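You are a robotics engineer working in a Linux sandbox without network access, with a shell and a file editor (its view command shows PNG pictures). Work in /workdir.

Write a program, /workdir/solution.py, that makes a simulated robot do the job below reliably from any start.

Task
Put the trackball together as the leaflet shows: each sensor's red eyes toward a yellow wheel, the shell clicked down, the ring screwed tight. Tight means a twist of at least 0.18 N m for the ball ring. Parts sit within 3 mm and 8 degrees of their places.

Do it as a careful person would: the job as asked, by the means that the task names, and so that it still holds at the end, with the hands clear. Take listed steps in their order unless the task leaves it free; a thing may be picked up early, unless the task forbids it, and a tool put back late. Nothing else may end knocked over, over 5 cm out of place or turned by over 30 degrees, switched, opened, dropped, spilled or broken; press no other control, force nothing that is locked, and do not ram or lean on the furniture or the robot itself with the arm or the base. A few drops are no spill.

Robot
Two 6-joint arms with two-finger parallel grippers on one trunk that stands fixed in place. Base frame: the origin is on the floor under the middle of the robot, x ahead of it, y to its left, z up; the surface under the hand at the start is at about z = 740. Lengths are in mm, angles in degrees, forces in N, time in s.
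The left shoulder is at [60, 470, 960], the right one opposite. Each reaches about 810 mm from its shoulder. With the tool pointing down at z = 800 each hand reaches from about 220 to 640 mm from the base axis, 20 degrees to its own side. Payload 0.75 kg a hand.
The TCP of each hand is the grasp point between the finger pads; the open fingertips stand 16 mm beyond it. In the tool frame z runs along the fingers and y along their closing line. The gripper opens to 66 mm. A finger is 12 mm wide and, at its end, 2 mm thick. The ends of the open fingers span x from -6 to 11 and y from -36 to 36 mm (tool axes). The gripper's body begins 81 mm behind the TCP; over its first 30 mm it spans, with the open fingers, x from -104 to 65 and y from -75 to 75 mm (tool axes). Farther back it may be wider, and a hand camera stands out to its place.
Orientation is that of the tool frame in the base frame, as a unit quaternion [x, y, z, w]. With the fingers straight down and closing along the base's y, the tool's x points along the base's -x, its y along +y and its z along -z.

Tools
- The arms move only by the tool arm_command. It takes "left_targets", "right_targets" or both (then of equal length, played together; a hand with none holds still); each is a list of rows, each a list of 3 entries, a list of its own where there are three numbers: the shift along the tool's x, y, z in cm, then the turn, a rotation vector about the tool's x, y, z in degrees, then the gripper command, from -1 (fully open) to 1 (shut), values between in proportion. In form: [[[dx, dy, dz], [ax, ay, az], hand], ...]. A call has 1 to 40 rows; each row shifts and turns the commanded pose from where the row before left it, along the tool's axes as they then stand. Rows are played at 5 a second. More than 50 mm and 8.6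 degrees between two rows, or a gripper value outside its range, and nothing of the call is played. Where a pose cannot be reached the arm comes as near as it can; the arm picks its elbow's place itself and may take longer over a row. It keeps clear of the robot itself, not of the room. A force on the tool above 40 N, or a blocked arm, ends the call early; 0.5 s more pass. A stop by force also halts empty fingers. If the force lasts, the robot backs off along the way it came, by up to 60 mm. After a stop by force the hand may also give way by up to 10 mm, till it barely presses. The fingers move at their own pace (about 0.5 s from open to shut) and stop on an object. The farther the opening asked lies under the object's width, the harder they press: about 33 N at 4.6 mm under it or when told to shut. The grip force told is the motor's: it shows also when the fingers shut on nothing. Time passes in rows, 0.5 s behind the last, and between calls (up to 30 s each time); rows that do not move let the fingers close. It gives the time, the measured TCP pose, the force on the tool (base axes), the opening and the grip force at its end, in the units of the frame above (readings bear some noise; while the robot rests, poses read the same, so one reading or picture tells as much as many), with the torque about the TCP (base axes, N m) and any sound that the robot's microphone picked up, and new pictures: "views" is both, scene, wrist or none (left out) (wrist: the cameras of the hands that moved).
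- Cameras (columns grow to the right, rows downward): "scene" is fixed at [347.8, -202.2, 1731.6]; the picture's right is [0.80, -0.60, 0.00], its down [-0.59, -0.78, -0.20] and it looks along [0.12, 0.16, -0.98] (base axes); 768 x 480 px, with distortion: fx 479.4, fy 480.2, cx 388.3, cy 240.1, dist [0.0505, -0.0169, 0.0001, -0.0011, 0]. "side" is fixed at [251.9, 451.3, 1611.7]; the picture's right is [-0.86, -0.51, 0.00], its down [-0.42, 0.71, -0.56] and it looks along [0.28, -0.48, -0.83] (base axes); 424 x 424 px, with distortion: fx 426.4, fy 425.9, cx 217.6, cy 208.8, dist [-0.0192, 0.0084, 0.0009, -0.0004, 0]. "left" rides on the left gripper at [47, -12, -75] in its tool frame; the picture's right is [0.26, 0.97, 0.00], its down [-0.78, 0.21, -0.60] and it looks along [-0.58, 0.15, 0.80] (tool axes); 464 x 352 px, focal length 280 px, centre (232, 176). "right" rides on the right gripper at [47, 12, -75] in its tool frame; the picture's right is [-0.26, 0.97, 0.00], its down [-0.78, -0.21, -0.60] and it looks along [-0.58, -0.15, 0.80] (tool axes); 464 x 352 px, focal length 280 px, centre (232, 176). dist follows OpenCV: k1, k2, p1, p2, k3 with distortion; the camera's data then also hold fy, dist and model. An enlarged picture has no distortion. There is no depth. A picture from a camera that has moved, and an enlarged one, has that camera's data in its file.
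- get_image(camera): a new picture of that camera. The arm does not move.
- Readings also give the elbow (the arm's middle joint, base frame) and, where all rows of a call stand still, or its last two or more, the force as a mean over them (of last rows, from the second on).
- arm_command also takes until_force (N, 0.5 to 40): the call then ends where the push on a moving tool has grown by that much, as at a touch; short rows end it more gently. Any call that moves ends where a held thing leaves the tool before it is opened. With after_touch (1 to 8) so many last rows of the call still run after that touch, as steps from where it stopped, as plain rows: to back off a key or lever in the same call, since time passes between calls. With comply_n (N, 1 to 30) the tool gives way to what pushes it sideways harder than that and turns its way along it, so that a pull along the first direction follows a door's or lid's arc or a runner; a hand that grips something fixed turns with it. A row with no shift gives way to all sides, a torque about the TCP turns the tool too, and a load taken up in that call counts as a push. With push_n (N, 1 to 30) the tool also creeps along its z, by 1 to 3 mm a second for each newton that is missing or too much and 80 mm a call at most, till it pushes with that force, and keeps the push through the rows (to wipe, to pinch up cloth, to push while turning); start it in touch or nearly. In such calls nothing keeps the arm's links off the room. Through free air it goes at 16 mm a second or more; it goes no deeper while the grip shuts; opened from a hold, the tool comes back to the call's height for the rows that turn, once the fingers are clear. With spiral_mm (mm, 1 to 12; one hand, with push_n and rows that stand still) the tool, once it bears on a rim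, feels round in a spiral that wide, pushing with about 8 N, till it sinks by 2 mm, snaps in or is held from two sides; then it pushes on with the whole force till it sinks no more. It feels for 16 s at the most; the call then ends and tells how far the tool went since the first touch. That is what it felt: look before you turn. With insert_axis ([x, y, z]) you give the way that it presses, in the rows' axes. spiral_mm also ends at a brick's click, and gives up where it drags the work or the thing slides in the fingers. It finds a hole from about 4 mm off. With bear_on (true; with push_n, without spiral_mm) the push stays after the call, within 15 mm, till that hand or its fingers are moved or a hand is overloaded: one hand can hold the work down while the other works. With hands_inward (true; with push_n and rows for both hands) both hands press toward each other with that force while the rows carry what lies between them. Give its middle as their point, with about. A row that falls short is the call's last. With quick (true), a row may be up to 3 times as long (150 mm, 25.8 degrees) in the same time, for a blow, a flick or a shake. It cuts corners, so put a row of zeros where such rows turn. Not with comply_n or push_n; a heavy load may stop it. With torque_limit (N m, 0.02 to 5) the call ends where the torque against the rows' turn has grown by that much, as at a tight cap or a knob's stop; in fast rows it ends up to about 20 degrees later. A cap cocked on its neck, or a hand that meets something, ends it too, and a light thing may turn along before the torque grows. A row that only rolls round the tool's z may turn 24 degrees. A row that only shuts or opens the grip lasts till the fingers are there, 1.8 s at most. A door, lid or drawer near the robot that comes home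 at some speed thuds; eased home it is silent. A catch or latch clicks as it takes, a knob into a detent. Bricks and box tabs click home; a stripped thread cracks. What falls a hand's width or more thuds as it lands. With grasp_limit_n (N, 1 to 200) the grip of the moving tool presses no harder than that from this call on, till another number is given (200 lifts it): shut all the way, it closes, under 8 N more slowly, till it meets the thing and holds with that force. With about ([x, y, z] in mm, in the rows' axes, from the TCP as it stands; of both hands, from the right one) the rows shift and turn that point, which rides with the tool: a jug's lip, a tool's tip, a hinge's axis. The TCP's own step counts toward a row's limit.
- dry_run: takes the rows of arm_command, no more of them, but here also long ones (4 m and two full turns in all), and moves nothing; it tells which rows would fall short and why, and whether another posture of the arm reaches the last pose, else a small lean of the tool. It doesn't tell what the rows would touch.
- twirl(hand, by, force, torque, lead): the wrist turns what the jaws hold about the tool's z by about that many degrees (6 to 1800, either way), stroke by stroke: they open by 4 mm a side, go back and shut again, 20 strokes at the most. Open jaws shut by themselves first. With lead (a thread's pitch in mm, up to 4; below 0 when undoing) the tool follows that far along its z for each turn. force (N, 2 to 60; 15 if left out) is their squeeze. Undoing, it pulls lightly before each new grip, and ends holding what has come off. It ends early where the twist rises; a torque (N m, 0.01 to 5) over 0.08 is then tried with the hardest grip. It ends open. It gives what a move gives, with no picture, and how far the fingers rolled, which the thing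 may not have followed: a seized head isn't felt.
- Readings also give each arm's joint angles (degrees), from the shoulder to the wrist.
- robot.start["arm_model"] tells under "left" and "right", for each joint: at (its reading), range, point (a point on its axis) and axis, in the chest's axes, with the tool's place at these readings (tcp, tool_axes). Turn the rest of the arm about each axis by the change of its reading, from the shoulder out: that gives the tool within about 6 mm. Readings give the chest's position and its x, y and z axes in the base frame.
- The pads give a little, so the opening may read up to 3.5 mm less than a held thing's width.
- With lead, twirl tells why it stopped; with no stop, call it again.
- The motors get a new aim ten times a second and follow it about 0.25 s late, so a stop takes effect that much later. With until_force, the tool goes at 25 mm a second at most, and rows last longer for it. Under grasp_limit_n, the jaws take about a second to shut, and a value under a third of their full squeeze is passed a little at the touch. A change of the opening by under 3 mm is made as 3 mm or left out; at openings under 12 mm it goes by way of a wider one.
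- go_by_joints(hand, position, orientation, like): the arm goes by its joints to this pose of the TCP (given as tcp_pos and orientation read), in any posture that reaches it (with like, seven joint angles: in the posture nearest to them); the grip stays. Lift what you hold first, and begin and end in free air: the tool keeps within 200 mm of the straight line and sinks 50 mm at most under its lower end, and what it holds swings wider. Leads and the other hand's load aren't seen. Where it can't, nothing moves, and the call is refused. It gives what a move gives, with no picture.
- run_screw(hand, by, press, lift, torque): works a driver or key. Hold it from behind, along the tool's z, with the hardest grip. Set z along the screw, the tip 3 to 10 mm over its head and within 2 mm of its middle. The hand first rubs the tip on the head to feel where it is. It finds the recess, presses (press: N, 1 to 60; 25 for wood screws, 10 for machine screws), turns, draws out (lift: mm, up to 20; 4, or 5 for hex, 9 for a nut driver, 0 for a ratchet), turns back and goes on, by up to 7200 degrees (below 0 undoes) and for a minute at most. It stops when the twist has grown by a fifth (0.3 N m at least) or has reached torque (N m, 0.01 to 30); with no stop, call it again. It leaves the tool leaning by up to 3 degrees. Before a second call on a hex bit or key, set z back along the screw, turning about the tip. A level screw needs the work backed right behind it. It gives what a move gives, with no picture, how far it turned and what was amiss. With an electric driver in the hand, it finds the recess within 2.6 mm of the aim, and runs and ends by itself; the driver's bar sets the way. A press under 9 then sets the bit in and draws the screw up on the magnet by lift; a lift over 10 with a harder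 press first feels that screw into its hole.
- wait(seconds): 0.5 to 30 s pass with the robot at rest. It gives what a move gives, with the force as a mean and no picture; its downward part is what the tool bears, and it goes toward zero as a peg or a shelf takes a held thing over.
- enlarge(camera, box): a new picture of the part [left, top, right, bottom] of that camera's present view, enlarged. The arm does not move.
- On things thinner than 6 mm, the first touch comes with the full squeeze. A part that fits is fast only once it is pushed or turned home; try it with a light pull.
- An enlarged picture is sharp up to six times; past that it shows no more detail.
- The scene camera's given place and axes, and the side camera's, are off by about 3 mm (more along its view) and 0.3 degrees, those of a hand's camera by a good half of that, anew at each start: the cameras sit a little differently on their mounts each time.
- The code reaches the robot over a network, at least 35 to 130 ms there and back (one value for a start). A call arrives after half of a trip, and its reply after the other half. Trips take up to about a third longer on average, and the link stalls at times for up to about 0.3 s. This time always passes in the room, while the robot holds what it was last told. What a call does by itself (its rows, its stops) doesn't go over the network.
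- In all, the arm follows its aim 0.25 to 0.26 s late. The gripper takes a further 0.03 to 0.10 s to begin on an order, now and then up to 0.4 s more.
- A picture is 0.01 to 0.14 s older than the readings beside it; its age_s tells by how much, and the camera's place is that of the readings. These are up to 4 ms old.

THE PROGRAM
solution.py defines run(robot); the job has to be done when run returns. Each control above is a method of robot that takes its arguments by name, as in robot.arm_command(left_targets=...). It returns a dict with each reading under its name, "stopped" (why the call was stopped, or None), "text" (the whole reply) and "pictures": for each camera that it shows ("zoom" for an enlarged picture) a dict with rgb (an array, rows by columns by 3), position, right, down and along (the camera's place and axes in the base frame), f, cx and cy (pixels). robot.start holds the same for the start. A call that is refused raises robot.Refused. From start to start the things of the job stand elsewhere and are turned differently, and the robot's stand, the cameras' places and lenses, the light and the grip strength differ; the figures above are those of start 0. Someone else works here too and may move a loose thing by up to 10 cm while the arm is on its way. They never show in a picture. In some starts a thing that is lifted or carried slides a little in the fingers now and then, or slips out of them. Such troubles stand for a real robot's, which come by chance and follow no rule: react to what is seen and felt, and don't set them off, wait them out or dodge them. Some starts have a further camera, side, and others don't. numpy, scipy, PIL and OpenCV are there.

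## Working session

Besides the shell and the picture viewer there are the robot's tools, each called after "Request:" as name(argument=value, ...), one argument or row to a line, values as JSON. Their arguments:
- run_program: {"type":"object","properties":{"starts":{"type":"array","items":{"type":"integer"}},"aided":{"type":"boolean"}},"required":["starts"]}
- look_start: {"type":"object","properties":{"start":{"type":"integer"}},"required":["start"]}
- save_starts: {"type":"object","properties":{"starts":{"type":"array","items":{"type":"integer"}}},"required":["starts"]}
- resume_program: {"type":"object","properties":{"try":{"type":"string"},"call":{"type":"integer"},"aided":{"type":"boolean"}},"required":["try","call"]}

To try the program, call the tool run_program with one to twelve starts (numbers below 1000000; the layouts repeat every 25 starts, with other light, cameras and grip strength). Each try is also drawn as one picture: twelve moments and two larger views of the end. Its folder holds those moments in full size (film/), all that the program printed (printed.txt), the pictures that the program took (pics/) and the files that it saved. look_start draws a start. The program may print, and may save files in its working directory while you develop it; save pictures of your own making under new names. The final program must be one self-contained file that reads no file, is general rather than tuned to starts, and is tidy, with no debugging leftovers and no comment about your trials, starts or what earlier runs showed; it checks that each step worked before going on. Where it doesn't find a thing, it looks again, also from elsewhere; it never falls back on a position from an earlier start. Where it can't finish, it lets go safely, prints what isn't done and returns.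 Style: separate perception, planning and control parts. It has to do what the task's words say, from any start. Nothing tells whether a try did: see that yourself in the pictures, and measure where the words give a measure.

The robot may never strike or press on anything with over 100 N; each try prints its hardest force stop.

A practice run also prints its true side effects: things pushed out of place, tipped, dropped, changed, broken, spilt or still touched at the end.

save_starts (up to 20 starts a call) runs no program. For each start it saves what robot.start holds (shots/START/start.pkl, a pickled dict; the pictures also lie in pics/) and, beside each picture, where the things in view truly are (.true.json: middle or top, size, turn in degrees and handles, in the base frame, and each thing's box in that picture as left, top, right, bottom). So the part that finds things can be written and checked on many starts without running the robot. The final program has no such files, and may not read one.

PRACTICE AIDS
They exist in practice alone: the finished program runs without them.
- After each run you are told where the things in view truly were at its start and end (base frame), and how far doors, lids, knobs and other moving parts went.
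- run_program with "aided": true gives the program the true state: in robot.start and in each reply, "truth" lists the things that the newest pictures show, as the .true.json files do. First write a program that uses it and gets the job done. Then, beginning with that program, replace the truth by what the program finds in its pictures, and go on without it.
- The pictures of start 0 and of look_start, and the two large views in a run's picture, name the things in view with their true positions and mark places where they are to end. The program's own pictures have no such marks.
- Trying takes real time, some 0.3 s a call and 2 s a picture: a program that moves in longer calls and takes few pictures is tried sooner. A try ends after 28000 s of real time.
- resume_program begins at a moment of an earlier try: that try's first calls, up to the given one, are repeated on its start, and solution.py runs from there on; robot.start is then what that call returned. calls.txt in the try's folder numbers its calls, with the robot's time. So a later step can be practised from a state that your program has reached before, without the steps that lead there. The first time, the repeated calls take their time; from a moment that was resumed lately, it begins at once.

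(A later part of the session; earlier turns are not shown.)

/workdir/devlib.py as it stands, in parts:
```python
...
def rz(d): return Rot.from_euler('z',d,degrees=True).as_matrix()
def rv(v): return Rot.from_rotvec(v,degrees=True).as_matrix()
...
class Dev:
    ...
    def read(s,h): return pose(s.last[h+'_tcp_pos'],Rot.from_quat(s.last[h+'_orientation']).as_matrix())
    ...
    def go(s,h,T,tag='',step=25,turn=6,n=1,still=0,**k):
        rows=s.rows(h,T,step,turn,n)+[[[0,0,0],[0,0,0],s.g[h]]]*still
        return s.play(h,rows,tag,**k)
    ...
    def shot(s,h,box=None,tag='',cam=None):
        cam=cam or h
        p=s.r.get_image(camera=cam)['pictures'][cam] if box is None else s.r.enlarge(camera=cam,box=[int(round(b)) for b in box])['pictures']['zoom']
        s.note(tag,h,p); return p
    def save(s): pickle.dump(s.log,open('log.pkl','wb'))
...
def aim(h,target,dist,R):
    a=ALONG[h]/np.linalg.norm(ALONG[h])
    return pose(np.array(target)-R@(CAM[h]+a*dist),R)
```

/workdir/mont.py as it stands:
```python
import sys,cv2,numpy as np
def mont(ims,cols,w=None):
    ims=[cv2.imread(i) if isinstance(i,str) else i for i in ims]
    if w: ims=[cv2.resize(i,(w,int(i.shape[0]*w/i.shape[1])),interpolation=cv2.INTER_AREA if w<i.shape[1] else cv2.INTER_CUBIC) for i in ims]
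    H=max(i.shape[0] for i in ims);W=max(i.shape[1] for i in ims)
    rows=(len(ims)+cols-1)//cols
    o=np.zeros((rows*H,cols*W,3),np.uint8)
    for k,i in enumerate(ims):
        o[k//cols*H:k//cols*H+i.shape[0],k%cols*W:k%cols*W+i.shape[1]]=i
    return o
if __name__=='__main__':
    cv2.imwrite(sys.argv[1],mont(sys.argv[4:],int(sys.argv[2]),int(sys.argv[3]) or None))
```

View /workdir/v/a.png

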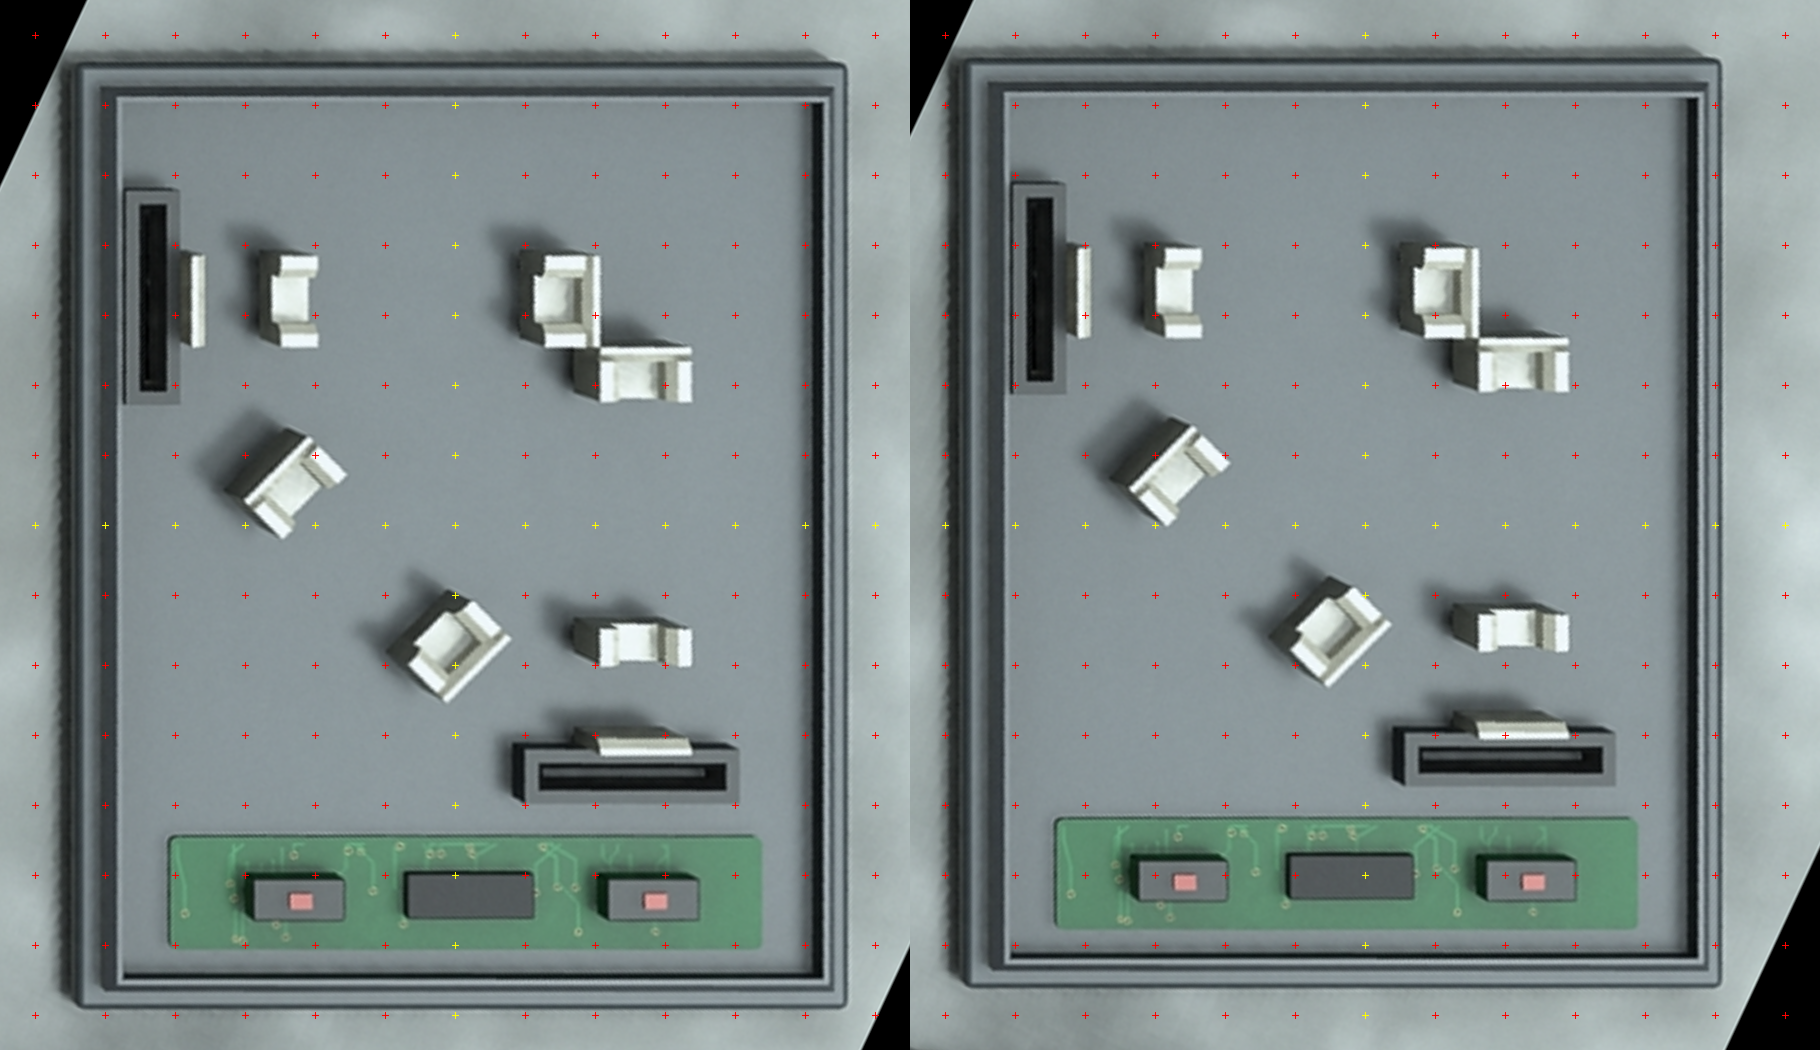

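```bash
mkdir -p /workdir/src; cd /workdir; cat > src/10_geometry.py <<'E'
# ----------------------------------------------------------------------------- geometry

X, Y, Z = np.eye(3)
DOWN = np.diag([-1.0, 1.0, -1.0])


def unit(v):
    v = np.asarray(v, float)
    return v / np.maximum(np.linalg.norm(v, axis=-1, keepdims=True), 1e-12)


def turn(vector):
    """Rotation matrix of a rotation vector in degrees."""
    return cv2.Rodrigues(np.radians(np.asarray(vector, float)))[0]


def turn_of(rotation):
    """Rotation vector, in degrees, of a rotation matrix."""
    return Rotation.from_matrix(rotation).as_rotvec(degrees=True)


def turn_between(a, b):
    """The shortest rotation that takes direction a to direction b."""
    axis = np.cross(unit(a), unit(b))
    return turn(unit(axis) * np.degrees(np.arctan2(np.linalg.norm(axis), unit(a) @ unit(b))))


def pose(position=(0, 0, 0), rotation=None):
    frame = np.eye(4)
    frame[:3, 3] = position
    if rotation is not None:
        frame[:3, :3] = rotation
    return frame


def flat(x, y, z, yaw):
    return pose((x, y, z), turn(Z * yaw))


def inv(frame):
    return pose(-frame[:3, :3].T @ frame[:3, 3], frame[:3, :3].T)


def apply(frame, points):
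    return np.asarray(points, float) @ frame[:3, :3].T + frame[:3, 3]


def shifted(frame, shift):
    return pose(frame[:3, 3] + shift, frame[:3, :3])


def blend(a, b, share):
    rotation = a[:3, :3] @ turn(turn_of(a[:3, :3].T @ b[:3, :3]) * share)
    return pose(a[:3, 3] + (b[:3, 3] - a[:3, 3]) * share, rotation)


def gap(a, b):
    """Distance and angle between two poses."""
    return np.linalg.norm(a[:3, 3] - b[:3, 3]), np.linalg.norm(turn_of(a[:3, :3].T @ b[:3, :3]))


def heading(vector):
    return np.degrees(np.arctan2(vector[1], vector[0]))


def angle(a, b):
    return np.degrees(np.arccos(np.clip(unit(a) @ unit(b), -1, 1)))


def wrap(degrees):
    return (degrees + 180) % 360 - 180


class Solid:
    """A convex body of one colour. Edges between nearly parallel faces count only as outline."""

    def __init__(self, corners, colour, trace=True):
        self.corners = np.asarray(corners, float)
        self.colour = np.asarray(colour, float)
        self.trace = trace
        hull = ConvexHull(self.corners)
        self.planes = hull.equations[np.unique(np.round(hull.equations, 4) + 0.0, axis=0, return_index=True)[1]]
        ends, sides = [], []
        for i, (triangle, others) in enumerate(zip(hull.simplices, hull.neighbors)):
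            for k, j in enumerate(others):
                if j > i and hull.equations[i, :3] @ hull.equations[j, :3] < 0.99999:
                    ends.append(self.corners[np.delete(triangle, k)])
                    sides.append(hull.equations[[i, j], :3])
        self.ends, self.sides = np.array(ends), np.array(sides)

    def moved(self, frame):
        return Solid(apply(frame, self.corners), self.colour, self.trace)


def block(xs, ys, zs, colour, trace=True):
    return Solid(list(itertools.product(xs, ys, zs)), colour, trace)


def prism(axis, span, outline, colour, trace=True):
    """An outline, given in the other two coordinates, drawn out along an axis."""
    return Solid([np.insert(np.array(p, float), axis, s) for p in outline for s in span], colour, trace)


def circle(radius, count=32, start=0.0):
    a = np.radians(start) + np.arange(count) * 2 * np.pi / count
    return radius * np.stack([np.cos(a), np.sin(a)], 1)


def tube(inner, outer, zs, colour, count=32):
    a, b = circle(inner, count), circle(outer, count)
    return [prism(2, zs, [a[k - 1], a[k], b[k - 1], b[k]], colour) for k in range(count)]


class Shape:
    """A rigid thing made of solids, with points sampled along its edges."""

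    def __init__(self, solids, spacing=1.0):
        self.solids = solids
        self.colours = np.array([s.colour for s in solids])
        self.corners = np.concatenate([s.corners for s in solids])
        self.middles = np.array([(s.corners.max(0) + s.corners.min(0)) / 2 for s in solids])
        self.radii = np.array([np.linalg.norm(s.corners - m, axis=1).max() for s, m in zip(solids, self.middles)])
        points, tangents, sides = [], [], []
        for solid in solids:
            for (a, b), side in zip(solid.ends, solid.sides) if solid.trace else ():
                count = max(1, int(np.linalg.norm(b - a) / spacing))
                points.append(a + np.outer((np.arange(count) + 0.5) / count, b - a))
                tangents.append(np.tile(unit(b - a), (count, 1)))
                sides.append(np.tile(side, (count, 1, 1)))
        if points:
            self.points, self.tangents, self.sides = map(np.concatenate, (points, tangents, sides))

    def cast(self, eye, rays):
        """Distance, solid (or -1) and face normal that each unit ray from the eye meets first."""
        depth, which, normal = np.full(len(rays), np.inf), np.full(len(rays), -1), np.zeros((len(rays), 3))
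        offsets = self.middles - eye
        miss = (offsets ** 2).sum(1) - (rays @ offsets.T) ** 2
        for k, solid in enumerate(self.solids):
            near = np.flatnonzero(miss[:, k] <= self.radii[k] ** 2)
            if not len(near):
                continue
            slope = rays[near] @ solid.planes[:, :3].T
            slope[np.abs(slope) < 1e-9] = 1e-9
            along = -(solid.planes[:, :3] @ eye + solid.planes[:, 3]) / slope
            entries = np.where(slope < 0, along, -np.inf)
            face, enter = entries.argmax(1), entries.max(1)
            hit = (enter > 0) & (enter < np.where(slope > 0, along, np.inf).min(1)) & (enter < depth[near])
            depth[near[hit]], which[near[hit]], normal[near[hit]] = enter[hit], k, solid.planes[face[hit], :3]
        return depth, which, normal

    def clearance(self, points):
        """A lower bound of each point's distance from the shape; negative inside."""
        return np.min([(points @ s.planes[:, :3].T + s.planes[:, 3]).max(1) for s in self.solids], 0)
E
cat > src/00_head.py <<'E'
"""Assemble the trackball: rollers, sensors, shell, ball and ring, in the leaflet's order."""
import itertools

import cv2
import numpy as np
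from scipy import ndimage
from scipy.optimize import least_squares
from scipy.spatial import ConvexHull
from scipy.spatial.transform import Rotation
E
cat > src/30_edges.py <<'E'
# ----------------------------------------------------------------------------- perception: fitting shapes to edges

class View:
    """A picture with its pinhole camera; frame is the camera's pose in the axes that things are fitted in."""

    def __init__(self, picture, frame=None):
        self.rgb = picture["rgb"]
        self.f, self.centre = picture["f"], np.array([picture["cx"], picture["cy"]]) - 0.5
        self.size = np.array(self.rgb.shape[1::-1])
        self.frame = camera_pose(picture) if frame is None else frame
        self.log = cv2.GaussianBlur(np.log(self.rgb.astype(np.float32) + DARK_LEVEL), (0, 0), 0.8)

    def project(self, points):
        local = apply(inv(self.frame), points)
        return self.centre + self.f * local[..., :2] / np.maximum(local[..., 2:], 1.0)

    def rays(self, pixels):
        plane = (np.asarray(pixels, float) - self.centre) / self.f
        return unit(np.concatenate([plane, np.ones_like(plane[..., :1])], -1)) @ self.frame[:3, :3].T

    def at_height(self, pixels, z):
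        rays = self.rays(pixels)
        return self.frame[:3, 3] + rays * ((z - self.frame[2, 3]) / rays[..., 2:])

    def inside(self, pixels, margin=0):
        return ((pixels >= margin) & (pixels <= self.size - 1 - margin)).all(-1)

    def scale(self, point):
        """Pixels per millimetre at a point."""
        return self.f / max(apply(inv(self.frame), point)[2], 1.0)


def camera_pose(picture):
    axes = np.array([picture["right"], picture["down"], picture["along"]], float).T
    return pose(picture["position"], Rotation.from_matrix(axes).as_matrix())


def sample(image, pixels):
    pixels = pixels.astype(np.float32)
    return cv2.remap(image, pixels[..., 0], pixels[..., 1], cv2.INTER_LINEAR, borderMode=cv2.BORDER_REPLICATE)


def first_hits(view, pixels, things):
    """Distance, thing, colour (nan: nothing) and normal that is seen at each pixel."""
    rays = view.rays(pixels)
    depth, owner = np.full(len(rays), np.inf), np.full(len(rays), -1)
    colour, normal = np.full((len(rays), 3), np.nan), np.zeros((len(rays), 3))
    for k, (shape, frame) in enumerate(things):
        d, which, n = shape.cast(apply(inv(frame), view.frame[:3, 3]), rays @ frame[:3, :3])
        nearer = d < depth
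        depth[nearer], owner[nearer] = d[nearer], k
        colour[nearer], normal[nearer] = shape.colours[which[nearer]], n[nearer] @ frame[:3, :3].T
    return depth, owner, colour, normal


class Outline:
    """The edge points of a shape that a view should show, and the change of colour across each."""

    def __init__(self, view, shape, frame, others=(), most=900, margin=3.0):
        self.view = view
        to_eye = apply(inv(frame), view.frame[:3, 3]) - shape.points
        facing = np.einsum("nkj,nj->nk", shape.sides, unit(to_eye)) > 0
        smooth = (shape.sides[:, 0] * shape.sides[:, 1]).sum(1) > 0.9
        keep = np.where(smooth, facing.sum(1) == 1, facing.any(1))
        keep &= view.inside(view.project(apply(frame, shape.points)), 3)
        index = np.flatnonzero(keep)
        index = index[np.linspace(0, len(index) - 1, min(len(index), 3 * most)).astype(int)]
        self.index, self.points, self.tangents = index, shape.points[index], shape.tangents[index]
        self.step, self.weight = np.zeros((len(index), 3)), np.ones(len(index))
        if not len(index):
            return
        pixels, normals = self.locate(frame)
        distance = np.linalg.norm(to_eye[index], axis=1)
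        own = [(shape, frame)]
        eye = apply(inv(frame), view.frame[:3, 3])
        keep = shape.cast(eye, -unit(to_eye[index]))[0] > distance - 0.4
        for side in (-margin, 0, margin) if others else ():
            keep &= first_hits(view, pixels + side * normals, others)[0] > distance - 0.4
        (d0, _, c0, n0), (d1, _, c1, n1) = (first_hits(view, pixels + s * normals, own) for s in (-1.2, 1.2))
        step = np.log(c1 + DARK_LEVEL) - np.log(c0 + DARK_LEVEL)
        same = np.abs(step).max(1) < 0.01
        keep &= ~(same & ((n0 * n1).sum(1) > 0.85)) & (np.isfinite(d0) | np.isfinite(d1))
        step = np.nan_to_num(step)
        known = np.linalg.norm(step, axis=1) > 0.6
        self.step = np.where(known[:, None], unit(step), 0.0)
        self.weight = np.where(same, 0.5, 1.0)
        keep = np.flatnonzero(keep)
        self.select(keep[np.linspace(0, len(keep) - 1, min(len(keep), most)).astype(int)])

    def select(self, keep):
        for name in ("index", "points", "tangents", "step", "weight"):
            setattr(self, name, getattr(self, name)[keep])

    def locate(self, frame):
        pixels = self.view.project(apply(frame, self.points))
        along = unit(self.view.project(apply(frame, self.points + 0.1 * self.tangents)) - pixels)
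        return pixels, along[:, ::-1] * [-1, 1]

    def responses(self, frame, reach):
        """Edge strength along each point's normal, from -reach to reach pixels."""
        pixels, normals = self.locate(frame)
        offsets = np.arange(-reach - 1, reach + 2)
        line = pixels[:, None] + normals[:, None] * offsets[None, :, None]
        along = normals[:, None, ::-1] * [-1, 1]
        profile = sum(sample(self.view.log, line + s * along) for s in (-1.0, 0.0, 1.0)) / 3
        slope = (profile[:, 2:] - profile[:, :-2]) / 2
        signed = np.einsum("nkc,nc->nk", slope, self.step)
        return pixels, normals, np.where(self.step.any(1)[:, None], signed, np.linalg.norm(slope, axis=2))

    def search(self, frame, reach):
        """Note the strongest few edges that cross each point's normal."""
        self.pixels, self.normals, strength = self.responses(frame, reach + 1)
        left, mid, right = strength[:, :-2], strength[:, 1:-1], strength[:, 2:]
        peaks = np.where((mid > left) & (mid >= right) & (mid > EDGE_LEVEL), mid, 0)
        fine = 0.5 * (left - right) / np.minimum(left - 2 * mid + right, -1e-6)
        best = np.argsort(-peaks, axis=1)[:, :3]
        self.strength = np.take_along_axis(peaks, best, 1)
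        self.offsets = best - reach + np.clip(np.take_along_axis(fine, best, 1), -0.5, 0.5)
        self.strength[self.strength < 0.2 * self.strength[:, :1]] = 0

    def misses(self, frame, points=None):
        """Signed distance in pixels to the nearest noted edge, and that edge's strength."""
        moved = self.view.project(apply(frame, self.points if points is None else points)) - self.pixels
        miss = np.where(self.strength > 0, (moved * self.normals).sum(1)[:, None] - self.offsets, 1e3)
        nearest = np.abs(miss).argmin(1)[:, None]
        return np.take_along_axis(miss, nearest, 1)[:, 0], np.take_along_axis(self.strength, nearest, 1)[:, 0]

    def jacobian(self, frame):
        """Pixels along the normals per shift (mm) and turn (degrees) about the shape's origin."""
        lever = self.points @ frame[:3, :3].T
        local = apply(inv(self.view.frame), lever + frame[:3, 3])
        pull = np.c_[self.normals, -(self.normals * local[:, :2]).sum(1) / local[:, 2]] * self.view.f / local[:, 2:]
        pull = pull @ self.view.frame[:3, :3].T
        return np.c_[pull, np.radians(np.cross(lever, pull))]


class Fit:
    """A fitted pose, the share of the expected edges that were found, and the pose's uncertainty."""

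    def __init__(self, frame, score=0.0, count=0, spread=None):
        self.frame, self.score, self.count = frame, score, count
        self.spread = np.full(6, np.inf) if spread is None else spread


def fit_shape(views, shape, frame, others=(), reaches=(8, 4, 3), slack=(20, 20, 20, 10, 10, 10), most=700):
    """Pull a shape onto the edges of the views; slack is how far each freedom may go from the guess."""
    guess, stiffness = frame, np.diag(4.0 / np.square(np.asarray(slack, float)))
    for reach in reaches:
        outlines = [Outline(v, shape, frame, others, most) for v in views]
        outlines = [o for o in outlines if len(o.index) > 5]
        if not outlines:
            return Fit(frame)
        for outline in outlines:
            outline.search(frame, reach)
        for width in np.geomspace(1.3 * reach, max(0.45 * reach, 1.5), 6):
            away = np.r_[frame[:3, 3] - guess[:3, 3], turn_of(frame[:3, :3] @ guess[:3, :3].T)]
            normal, pull = stiffness.copy(), -stiffness @ away
            for outline in outlines:
                miss, strength = outline.misses(frame)
                weight = outline.weight * np.minimum(strength / 0.12, 1) * np.maximum(1 - (miss / width) ** 2, 0) ** 2
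                jacobian = outline.jacobian(frame)
                normal += jacobian.T @ (jacobian * weight[:, None])
                pull -= jacobian.T @ (weight * miss)
            step = np.linalg.solve(normal, pull)
            frame = pose(frame[:3, 3] + step[:3], turn(step[3:]) @ frame[:3, :3])
    weights = np.concatenate([o.weight for o in outlines])
    found = np.concatenate([np.abs(o.misses(frame)[0]) < 1.0 for o in outlines])
    return Fit(frame, weights[found].sum() / weights.sum(), int(found.sum()), 2 * np.sqrt(np.diag(np.linalg.inv(normal))))
E
cat > src/05_const.py <<'E'
DARK_LEVEL = 12.0
EDGE_LEVEL = 0.02
E
cat > dev.py <<'E'
# dev helper: exec the source parts into one namespace
import glob,pickle,sys,json,os
def load(skip=()):
    ns={}
    for f in sorted(glob.glob('/workdir/src/*.py')):
        if os.path.basename(f) in skip: continue
        exec(compile(open(f).read(),f,'exec'),ns)
    return ns
globals().update(load())
np.set_printoptions(suppress=True,precision=2,linewidth=200)
from mont import mont
def draw(view,items,others=(),k=2,gain=1.0,img=None):
    im=view.rgb[...,::-1] if img is None else img
    if gain!=1: im=(255*(im/255.)**(1/gain)).astype(np.uint8)
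    im=cv2.resize(im,None,fx=k,fy=k,interpolation=cv2.INTER_CUBIC)
    for shape,frame in items:
        o=Outline(view,shape,frame,others,most=3000)
        if len(o.index)==0: continue
        o.search(frame,3); m,_=o.misses(frame)
        for p,mm,st in zip(o.pixels,m,o.step):
            c=(0,255,0) if abs(mm)<1 else (0,0,255)
            cv2.circle(im,tuple(int(x) for x in np.round(((p+.5)*k-.5)*16)),12,c,-1,cv2.LINE_AA,4)
    return im
def refine(make,params,free,groups,rounds=(5,3,3,2),fixed_pose=False,spacing=0.7,slack=(20,20,20,10,10,10),most=1500):
    """groups: list of dict(views, frame, others); fits free params of make(params)->solids"""
    P=dict(params)
    for reach in rounds:
        sh=Shape(make(P),spacing)
        # derivative of sample points by nearest corners
        D=[]
        for n in free:
            Q=dict(P); Q[n]+=1e-3; s2=make(Q); d=[]
            for a,b in zip(sh.solids,s2):
                if not a.trace: continue
                dc=(b.corners-a.corners)/1e-3
                for e0,e1 in a.ends:
                    i0=np.abs(a.corners-e0).sum(1).argmin(); i1=np.abs(a.corners-e1).sum(1).argmin()
                    c=max(1,int(np.linalg.norm(e1-e0)/spacing)); t=((np.arange(c)+.5)/c)[:,None]
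                    d.append(dc[i0]*(1-t)+dc[i1]*t)
            D.append(np.concatenate(d))
        D=np.array(D); x=np.zeros(len(free))
        for g in groups:
            g['o']=[o for o in (Outline(v,sh,g['frame'],g.get('others',()),most) for v in g['views']) if len(o.index)>5]
            for o in g['o']: o.search(g['frame'],reach)
        N=len(free)+6*len(groups)
        for width in np.geomspace(1.3*reach,max(.45*reach,1.2),8):
            H=np.eye(N)*0.05; b=np.zeros(N); tot=[]
            H[:len(free),:len(free)]+=np.eye(len(free))*1.0
            for gi,g in enumerate(groups):
                sl=np.r_[np.arange(len(free)),len(free)+6*gi+np.arange(6)]
                H[sl[-6:],sl[-6:]]+=4/np.square(np.array(g.get('slack',slack),float))
                for o in g['o']:
                    pts=o.points+np.einsum('k,knj->nj',x,D[:,o.index])
                    m,st=o.misses(g['frame'],pts)
                    w=o.weight*np.minimum(st/.12,1)*np.maximum(1-(m/width)**2,0)**2
                    Jp=o.jacobian(g['frame']); Jx=np.einsum('nj,knj->nk',Jp[:,:3]@g['frame'][:3,:3],D[:,o.index])
                    Jm=np.c_[Jx,Jp]; H[np.ix_(sl,sl)]+=Jm.T@(Jm*w[:,None]); b[sl]-=Jm.T@(w*m); tot.append(np.abs(m)<1)
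            s=np.linalg.solve(H,b); x+=s[:len(free)]
            for gi,g in enumerate(groups):
                d=s[len(free)+6*gi:][:6]; g['frame']=pose(g['frame'][:3,3]+d[:3],turn(d[3:])@g['frame'][:3,:3])
        for n,v in zip(free,x): P[n]+=v
        print('reach',reach,'inl',np.concatenate(tot).mean().round(3))
    sd=np.sqrt(np.diag(np.linalg.inv(H)))
    print(', '.join('%s=%.2f(%.2f)'%(n,P[n],e) for n,e in zip(free,sd)))
    return P
E
cat > fitbase.py <<'E'
from dev import *
GREY=(80,84,90);WHITE=(215,212,200);BLACK=(30,30,32);GREEN=(40,120,65);RED=(220,80,70)
P=dict(hx=55,hy=67.5,plate=6,rim=11,ro=3.3,ri=5.0,cy=13,d=21.65,top=23.4,seat=15.3,w=6.4,g=3.2,ch=1.3,chz=1.3,
 a0=-29.5,a1=-24.5,b0=8.5,b1=13.5,e0=13.7,e1=15.5,f0=-41.0,f1=-39.2,wch=0.9,wchz=1.0,i0=12.8,i1=17.8,j0=18,j1=19.8,id=21.65,
 sx=-45.3,sw=4,sl=15.4,st=13,si=1.0,sil=12.3,sc=1.0,px=42.3,py0=-58,py1=-42,pz=7,swx=25.3,swl=6.5,swy=-50.5,sww=3,swz=13,icl=9,icw=3.3,icz=10,icy=-50,rl=1.5,rw=1.0,rzz=14)
def make(P):
    globals().update({'_'+k:v for k,v in P.items()})
    S=[block((-_hx,_hx),(-_hy,_hy),(0,_plate),GREY)]
    for s in(-1,1):
        S.append(block((s*(_hx-_ri),s*(_hx-_ro)),(-_hy+_ro,_hy-_ro),(_plate,_rim),GREY))
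        S.append(block((-_hx+_ro,_hx-_ro),(s*(_hy-_ri),s*(_hy-_ro)),(_plate,_rim),GREY))
    def cradle(a,b):
        return [block((a,b),(-_w,_w),(_plate,_seat),WHITE)]+[prism(0,(a,b),[(s*_g,_seat),(s*_w,_seat),(s*_w,_top),(s*(_g+_ch),_top),(s*_g,_top-_chz)],WHITE) for s in(-1,1)]
    def wall(a,b):
        return [prism(1,(-_w,_w),[(a,_plate),(b,_plate),(b,_top),(a+np.sign(b-a)*_wch,_top),(a,_top-_wchz)],WHITE)]
    slot=[prism(1,(-_sl,_sl),[(_sx+s*_si,_plate),(_sx+s*_sw,_plate),(_sx+s*_sw,_st),(_sx+s*(_si+_sc),_st),(_sx+s*_si,_st-_sc)],BLACK) for s in(-1,1)]
    slot+=[prism(0,(_sx-_sw,_sx+_sw),[(s*_sil,_plate),(s*_sl,_plate),(s*_sl,_st),(s*(_sil+_sc),_st),(s*_sil,_st-_sc)],BLACK) for s in(-1,1)]
    enc=cradle(_a0,_a1)+cradle(_b0,_b1)+wall(_e0,_e1)+wall(_f1,_f0)+slot
    S+=[s.moved(flat(0,_cy+_d,0,0)) for s in enc]+[s.moved(flat(_d,_cy,0,90)) for s in enc]
    idl=cradle(_i0,_i1)+cradle(-_i1,-_i0)+wall(_j0,_j1)+wall(-_j0,-_j1)
    S+=[s.moved(flat(-_id*.70711,_cy-_id*.70711,0,-45)) for s in idl]
    S+=[block((-_px,_px),(_py0,_py1),(_plate,_pz),GREEN),block((-_icl,_icl),(_icy-_icw,_icy+_icw),(_pz,_icz),BLACK)]
    for s in(-1,1): S+=[block((s*_swx-_swl,s*_swx+_swl),(_swy-_sww,_swy+_sww),(_pz,_swz),BLACK),block((s*_swx-_rl,s*_swx+_rl),(_swy-_rw,_swy+_rw),(_swz,_rzz),RED)]
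    return S
if __name__=='__main__':
    L=pickle.load(open('runs/007_start20/log.pkl','rb'))
    sh=Shape(make(P),0.7); F=flat(439,23,740,-171); ims=[]
    for l in L:
        if l['tag'] in('scene','side'):
            v=View(l['pic']); r=fit_shape([v],sh,F,reaches=(25,12,6,3),slack=(20,20,1,.3,.3,3)); print(r.score,r.frame[:3,3],turn_of(r.frame[:3,:3]))
            ims.append(draw(v,[(sh,r.frame)]))
    cv2.imwrite('v/a.png',np.hstack([ims[0][:848,200:1300],ims[1]]))
E
time python3 fitbase.py
```

```text
0.5511152416356877 [437.68  25.   739.43] [  -0.05    0.15 -171.05]
0.5381679389312977 [434.33  20.88 738.88] [  -0.66   -0.27 -171.02]
real	0m1.175s
user	0m1.279s
sys	0m0.157s
```

View /workdir/v/a.png

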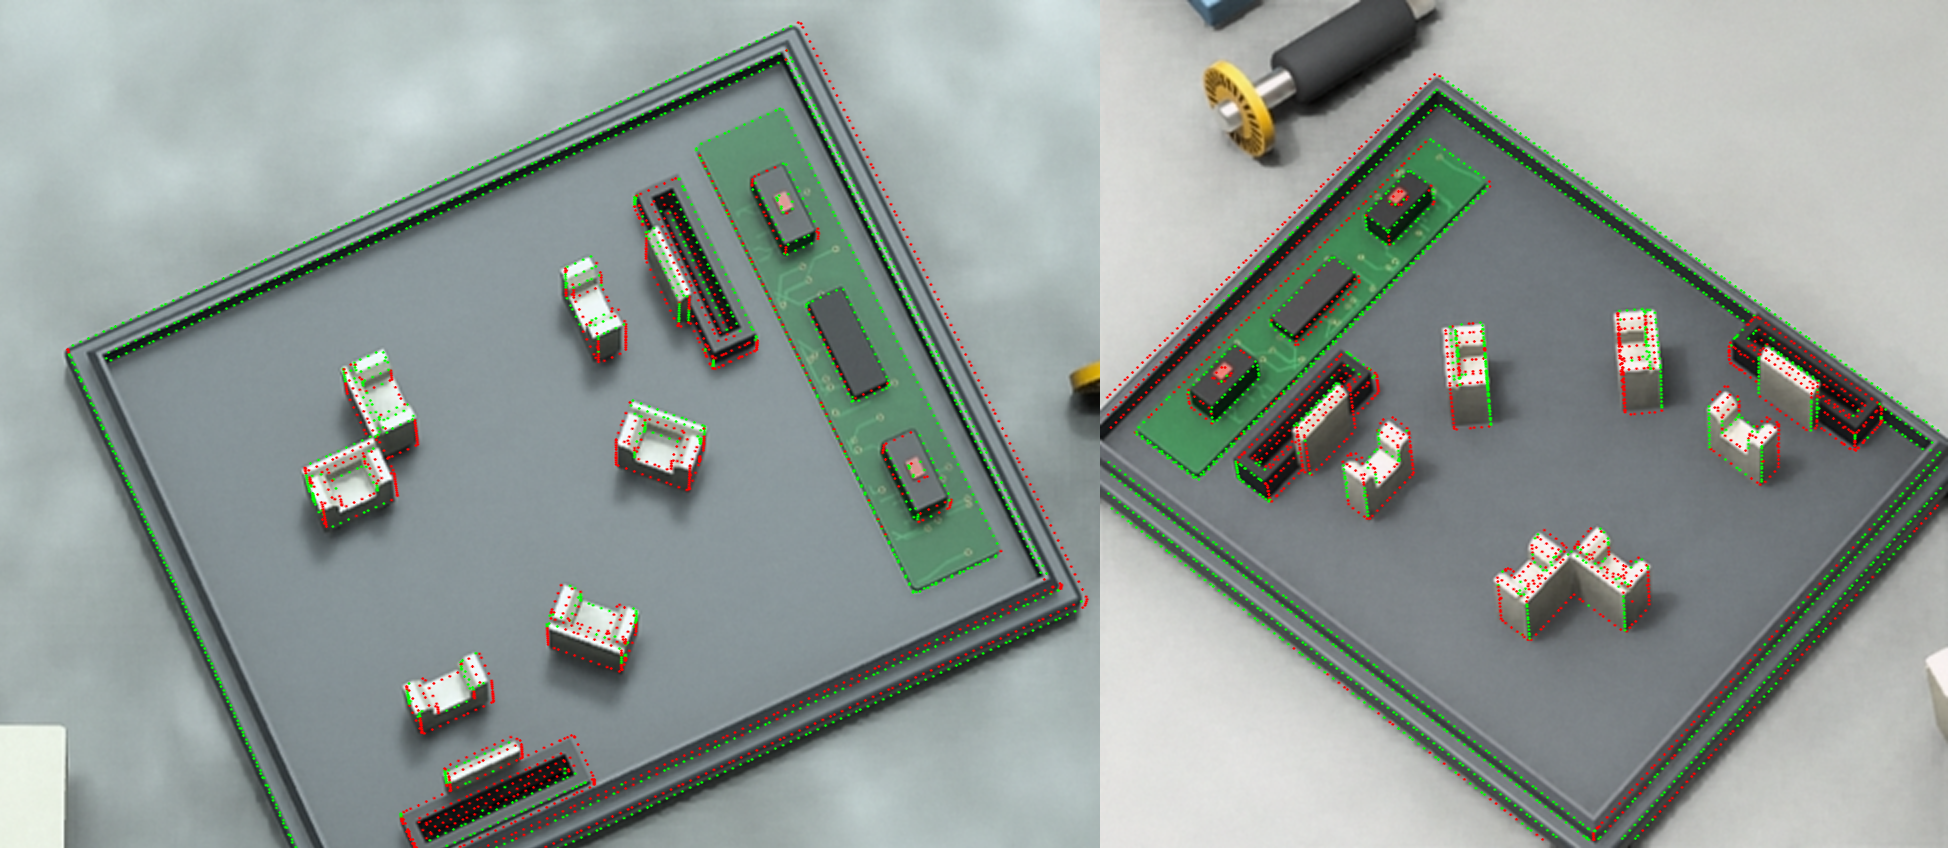

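```bash
cd /workdir; cat > solution.py <<'E'
import sys; sys.path.insert(0,'/workdir')
from devlib import *
def run(robot):
    d=Dev(robot)
    d.go('right',pose([380,-520,950],DOWN)); d.go('left',pose([330,480,950],DOWN))
    for h in('left','right'):
        for w in(66,45,30,12,0):
            d.g[h]=1-w/33; d.go(h,d.cmd[h],still=4); d.shot(h,tag='finger')
            if w in(30,12): d.shot(h,[232-116,150-88,232+116,150+88],tag='fingerz')
        d.g[h]=-1
    def around(h,name,B,size,views):
        for cam in('scene','side'):
            p=robot.start['pictures'][cam]; v=B-p['position']; z=v@p['along']
            u=np.array([p['cx']+p['f']*(v@p['right'])/z,p['cy']+p['f']*(v@p['down'])/z]); w=p['f']*max(size,60)/z
            d.shot(h,[*(u-w),*(u+w)],cam=cam,tag=name+'_'+cam)
    T={'enc':('left',(552,396,748),45),'sen':('left',(503,170,762),35),'idl':('left',(520,234,756),35),'shell':('right',(497,-147,775),90),'ring':('right',(454,-308,753),45),'ball':('right',(544,-283,773),40),'rh':('left',(548,220,750),120),'sh':('right',(524,-205,750),140)}
    for n,(h,B,s) in T.items(): around(h,n,np.array(B,float),s,0)
    for n,vs in [('enc',[(0,0),(-52,0),(38,-15),(-100,-15)]),('sen',[(0,0),(-90,0),(-90,-20),(60,-10),(-45,-15)]),('idl',[(0,0),(-60,-15)]),('shell',[(0,0),(60,0),(100,-20),(30,-20)]),('ring',[(0,0),(60,-20)]),('ball',[(0,0)])]:
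        h,B,s=T[n]
        for yaw,tilt in vs:
            dist=260 if n=='shell' else 220
            d.go(h,aim(h,B,dist,rz(yaw)@DOWN@rv([0,tilt,0])),still=2)
            w=s*280/dist
            d.shot(h,[232-w*1.32,176-w,232+w*1.32,176+w],tag=n)
    d.save()
E
```

```text
(no output)
```

Request:
run_program(
  starts=[20],
)

```text
start 20: the program ran to its end; ended at 92 s after 78 calls; force stops 0; side effects: none; picture: runs/008_start20/film.png
truly, at the start (base frame, mm): trackball base middle [439.0, 23.0, 752.0], turned -171.0 degrees; encoder roller middle [469.0, 116.0, 748.0], turned -2.0 degrees; sensor board middle [577.0, 166.0, 762.0], turned -93.0 degrees; encoder roller middle [552.0, 396.0, 748.0], turned -52.0 degrees; sensor board middle [503.0, 170.0, 762.0], turned -93.0 degrees; idler roller middle [520.0, 234.0, 756.0], turned -75.0 degrees; tracker ball middle [544.0, -283.0, 773.0], turned -102.0 degrees; trackball shell middle [497.0, -147.0, 766.0], turned -15.0 degrees; ball ring middle [454.0, -308.0, 753.0], turned 167.0 degrees; shell holder middle [524.0, -205.0, 754.0], turned -102.0 degrees; roller holder middle [548.0, 220.0, 754.0], turned -93.0 degrees
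truly, at the end (base frame, mm): trackball base middle [439.0, 23.0, 752.0], turned -171.0 degrees; encoder roller middle [469.0, 116.0, 748.0], turned -2.0 degrees; sensor board middle [577.0, 166.0, 762.0], turned -93.0 degrees; encoder roller middle [552.0, 396.0, 748.0], turned -52.0 degrees; sensor board middle [503.0, 170.0, 762.0], turned -93.0 degrees; idler roller middle [520.0, 234.0, 756.0], turned -75.0 degrees; tracker ball middle [544.0, -283.0, 773.0], turned -102.0 degrees; trackball shell middle [497.0, -147.0, 766.0], turned -15.0 degrees; ball ring middle [454.0, -308.0, 753.0], turned 167.0 degrees; shell holder middle [524.0, -205.0, 754.0], turned -102.0 degrees; roller holder middle [548.0, 220.0, 754.0], turned -93.0 degrees; trackball leaflet middle [799.0, -92.0, 873.0], turned -96.0 degrees
```

```bash
cd /workdir; cat > showlog.py <<'E'
import sys,pickle,cv2,re
from mont import mont
L=pickle.load(open(sys.argv[1]+'/log.pkl','rb'))
ims=[l['pic']['rgb'][...,::-1] for l in L if l['pic'] and re.fullmatch(sys.argv[2],l['tag'])]
cv2.imwrite(sys.argv[3],mont(ims,int(sys.argv[4]),int(sys.argv[5]) if len(sys.argv)>5 else None))
E
R=$(ls -d runs/* | tail -1); echo $R; python3 showlog.py $R 'fingerz?' v/a.png 4; python3 showlog.py $R 'enc|sen|idl|shell|ring|ball' v/b.png 4
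```

```text
runs/008_start20
```

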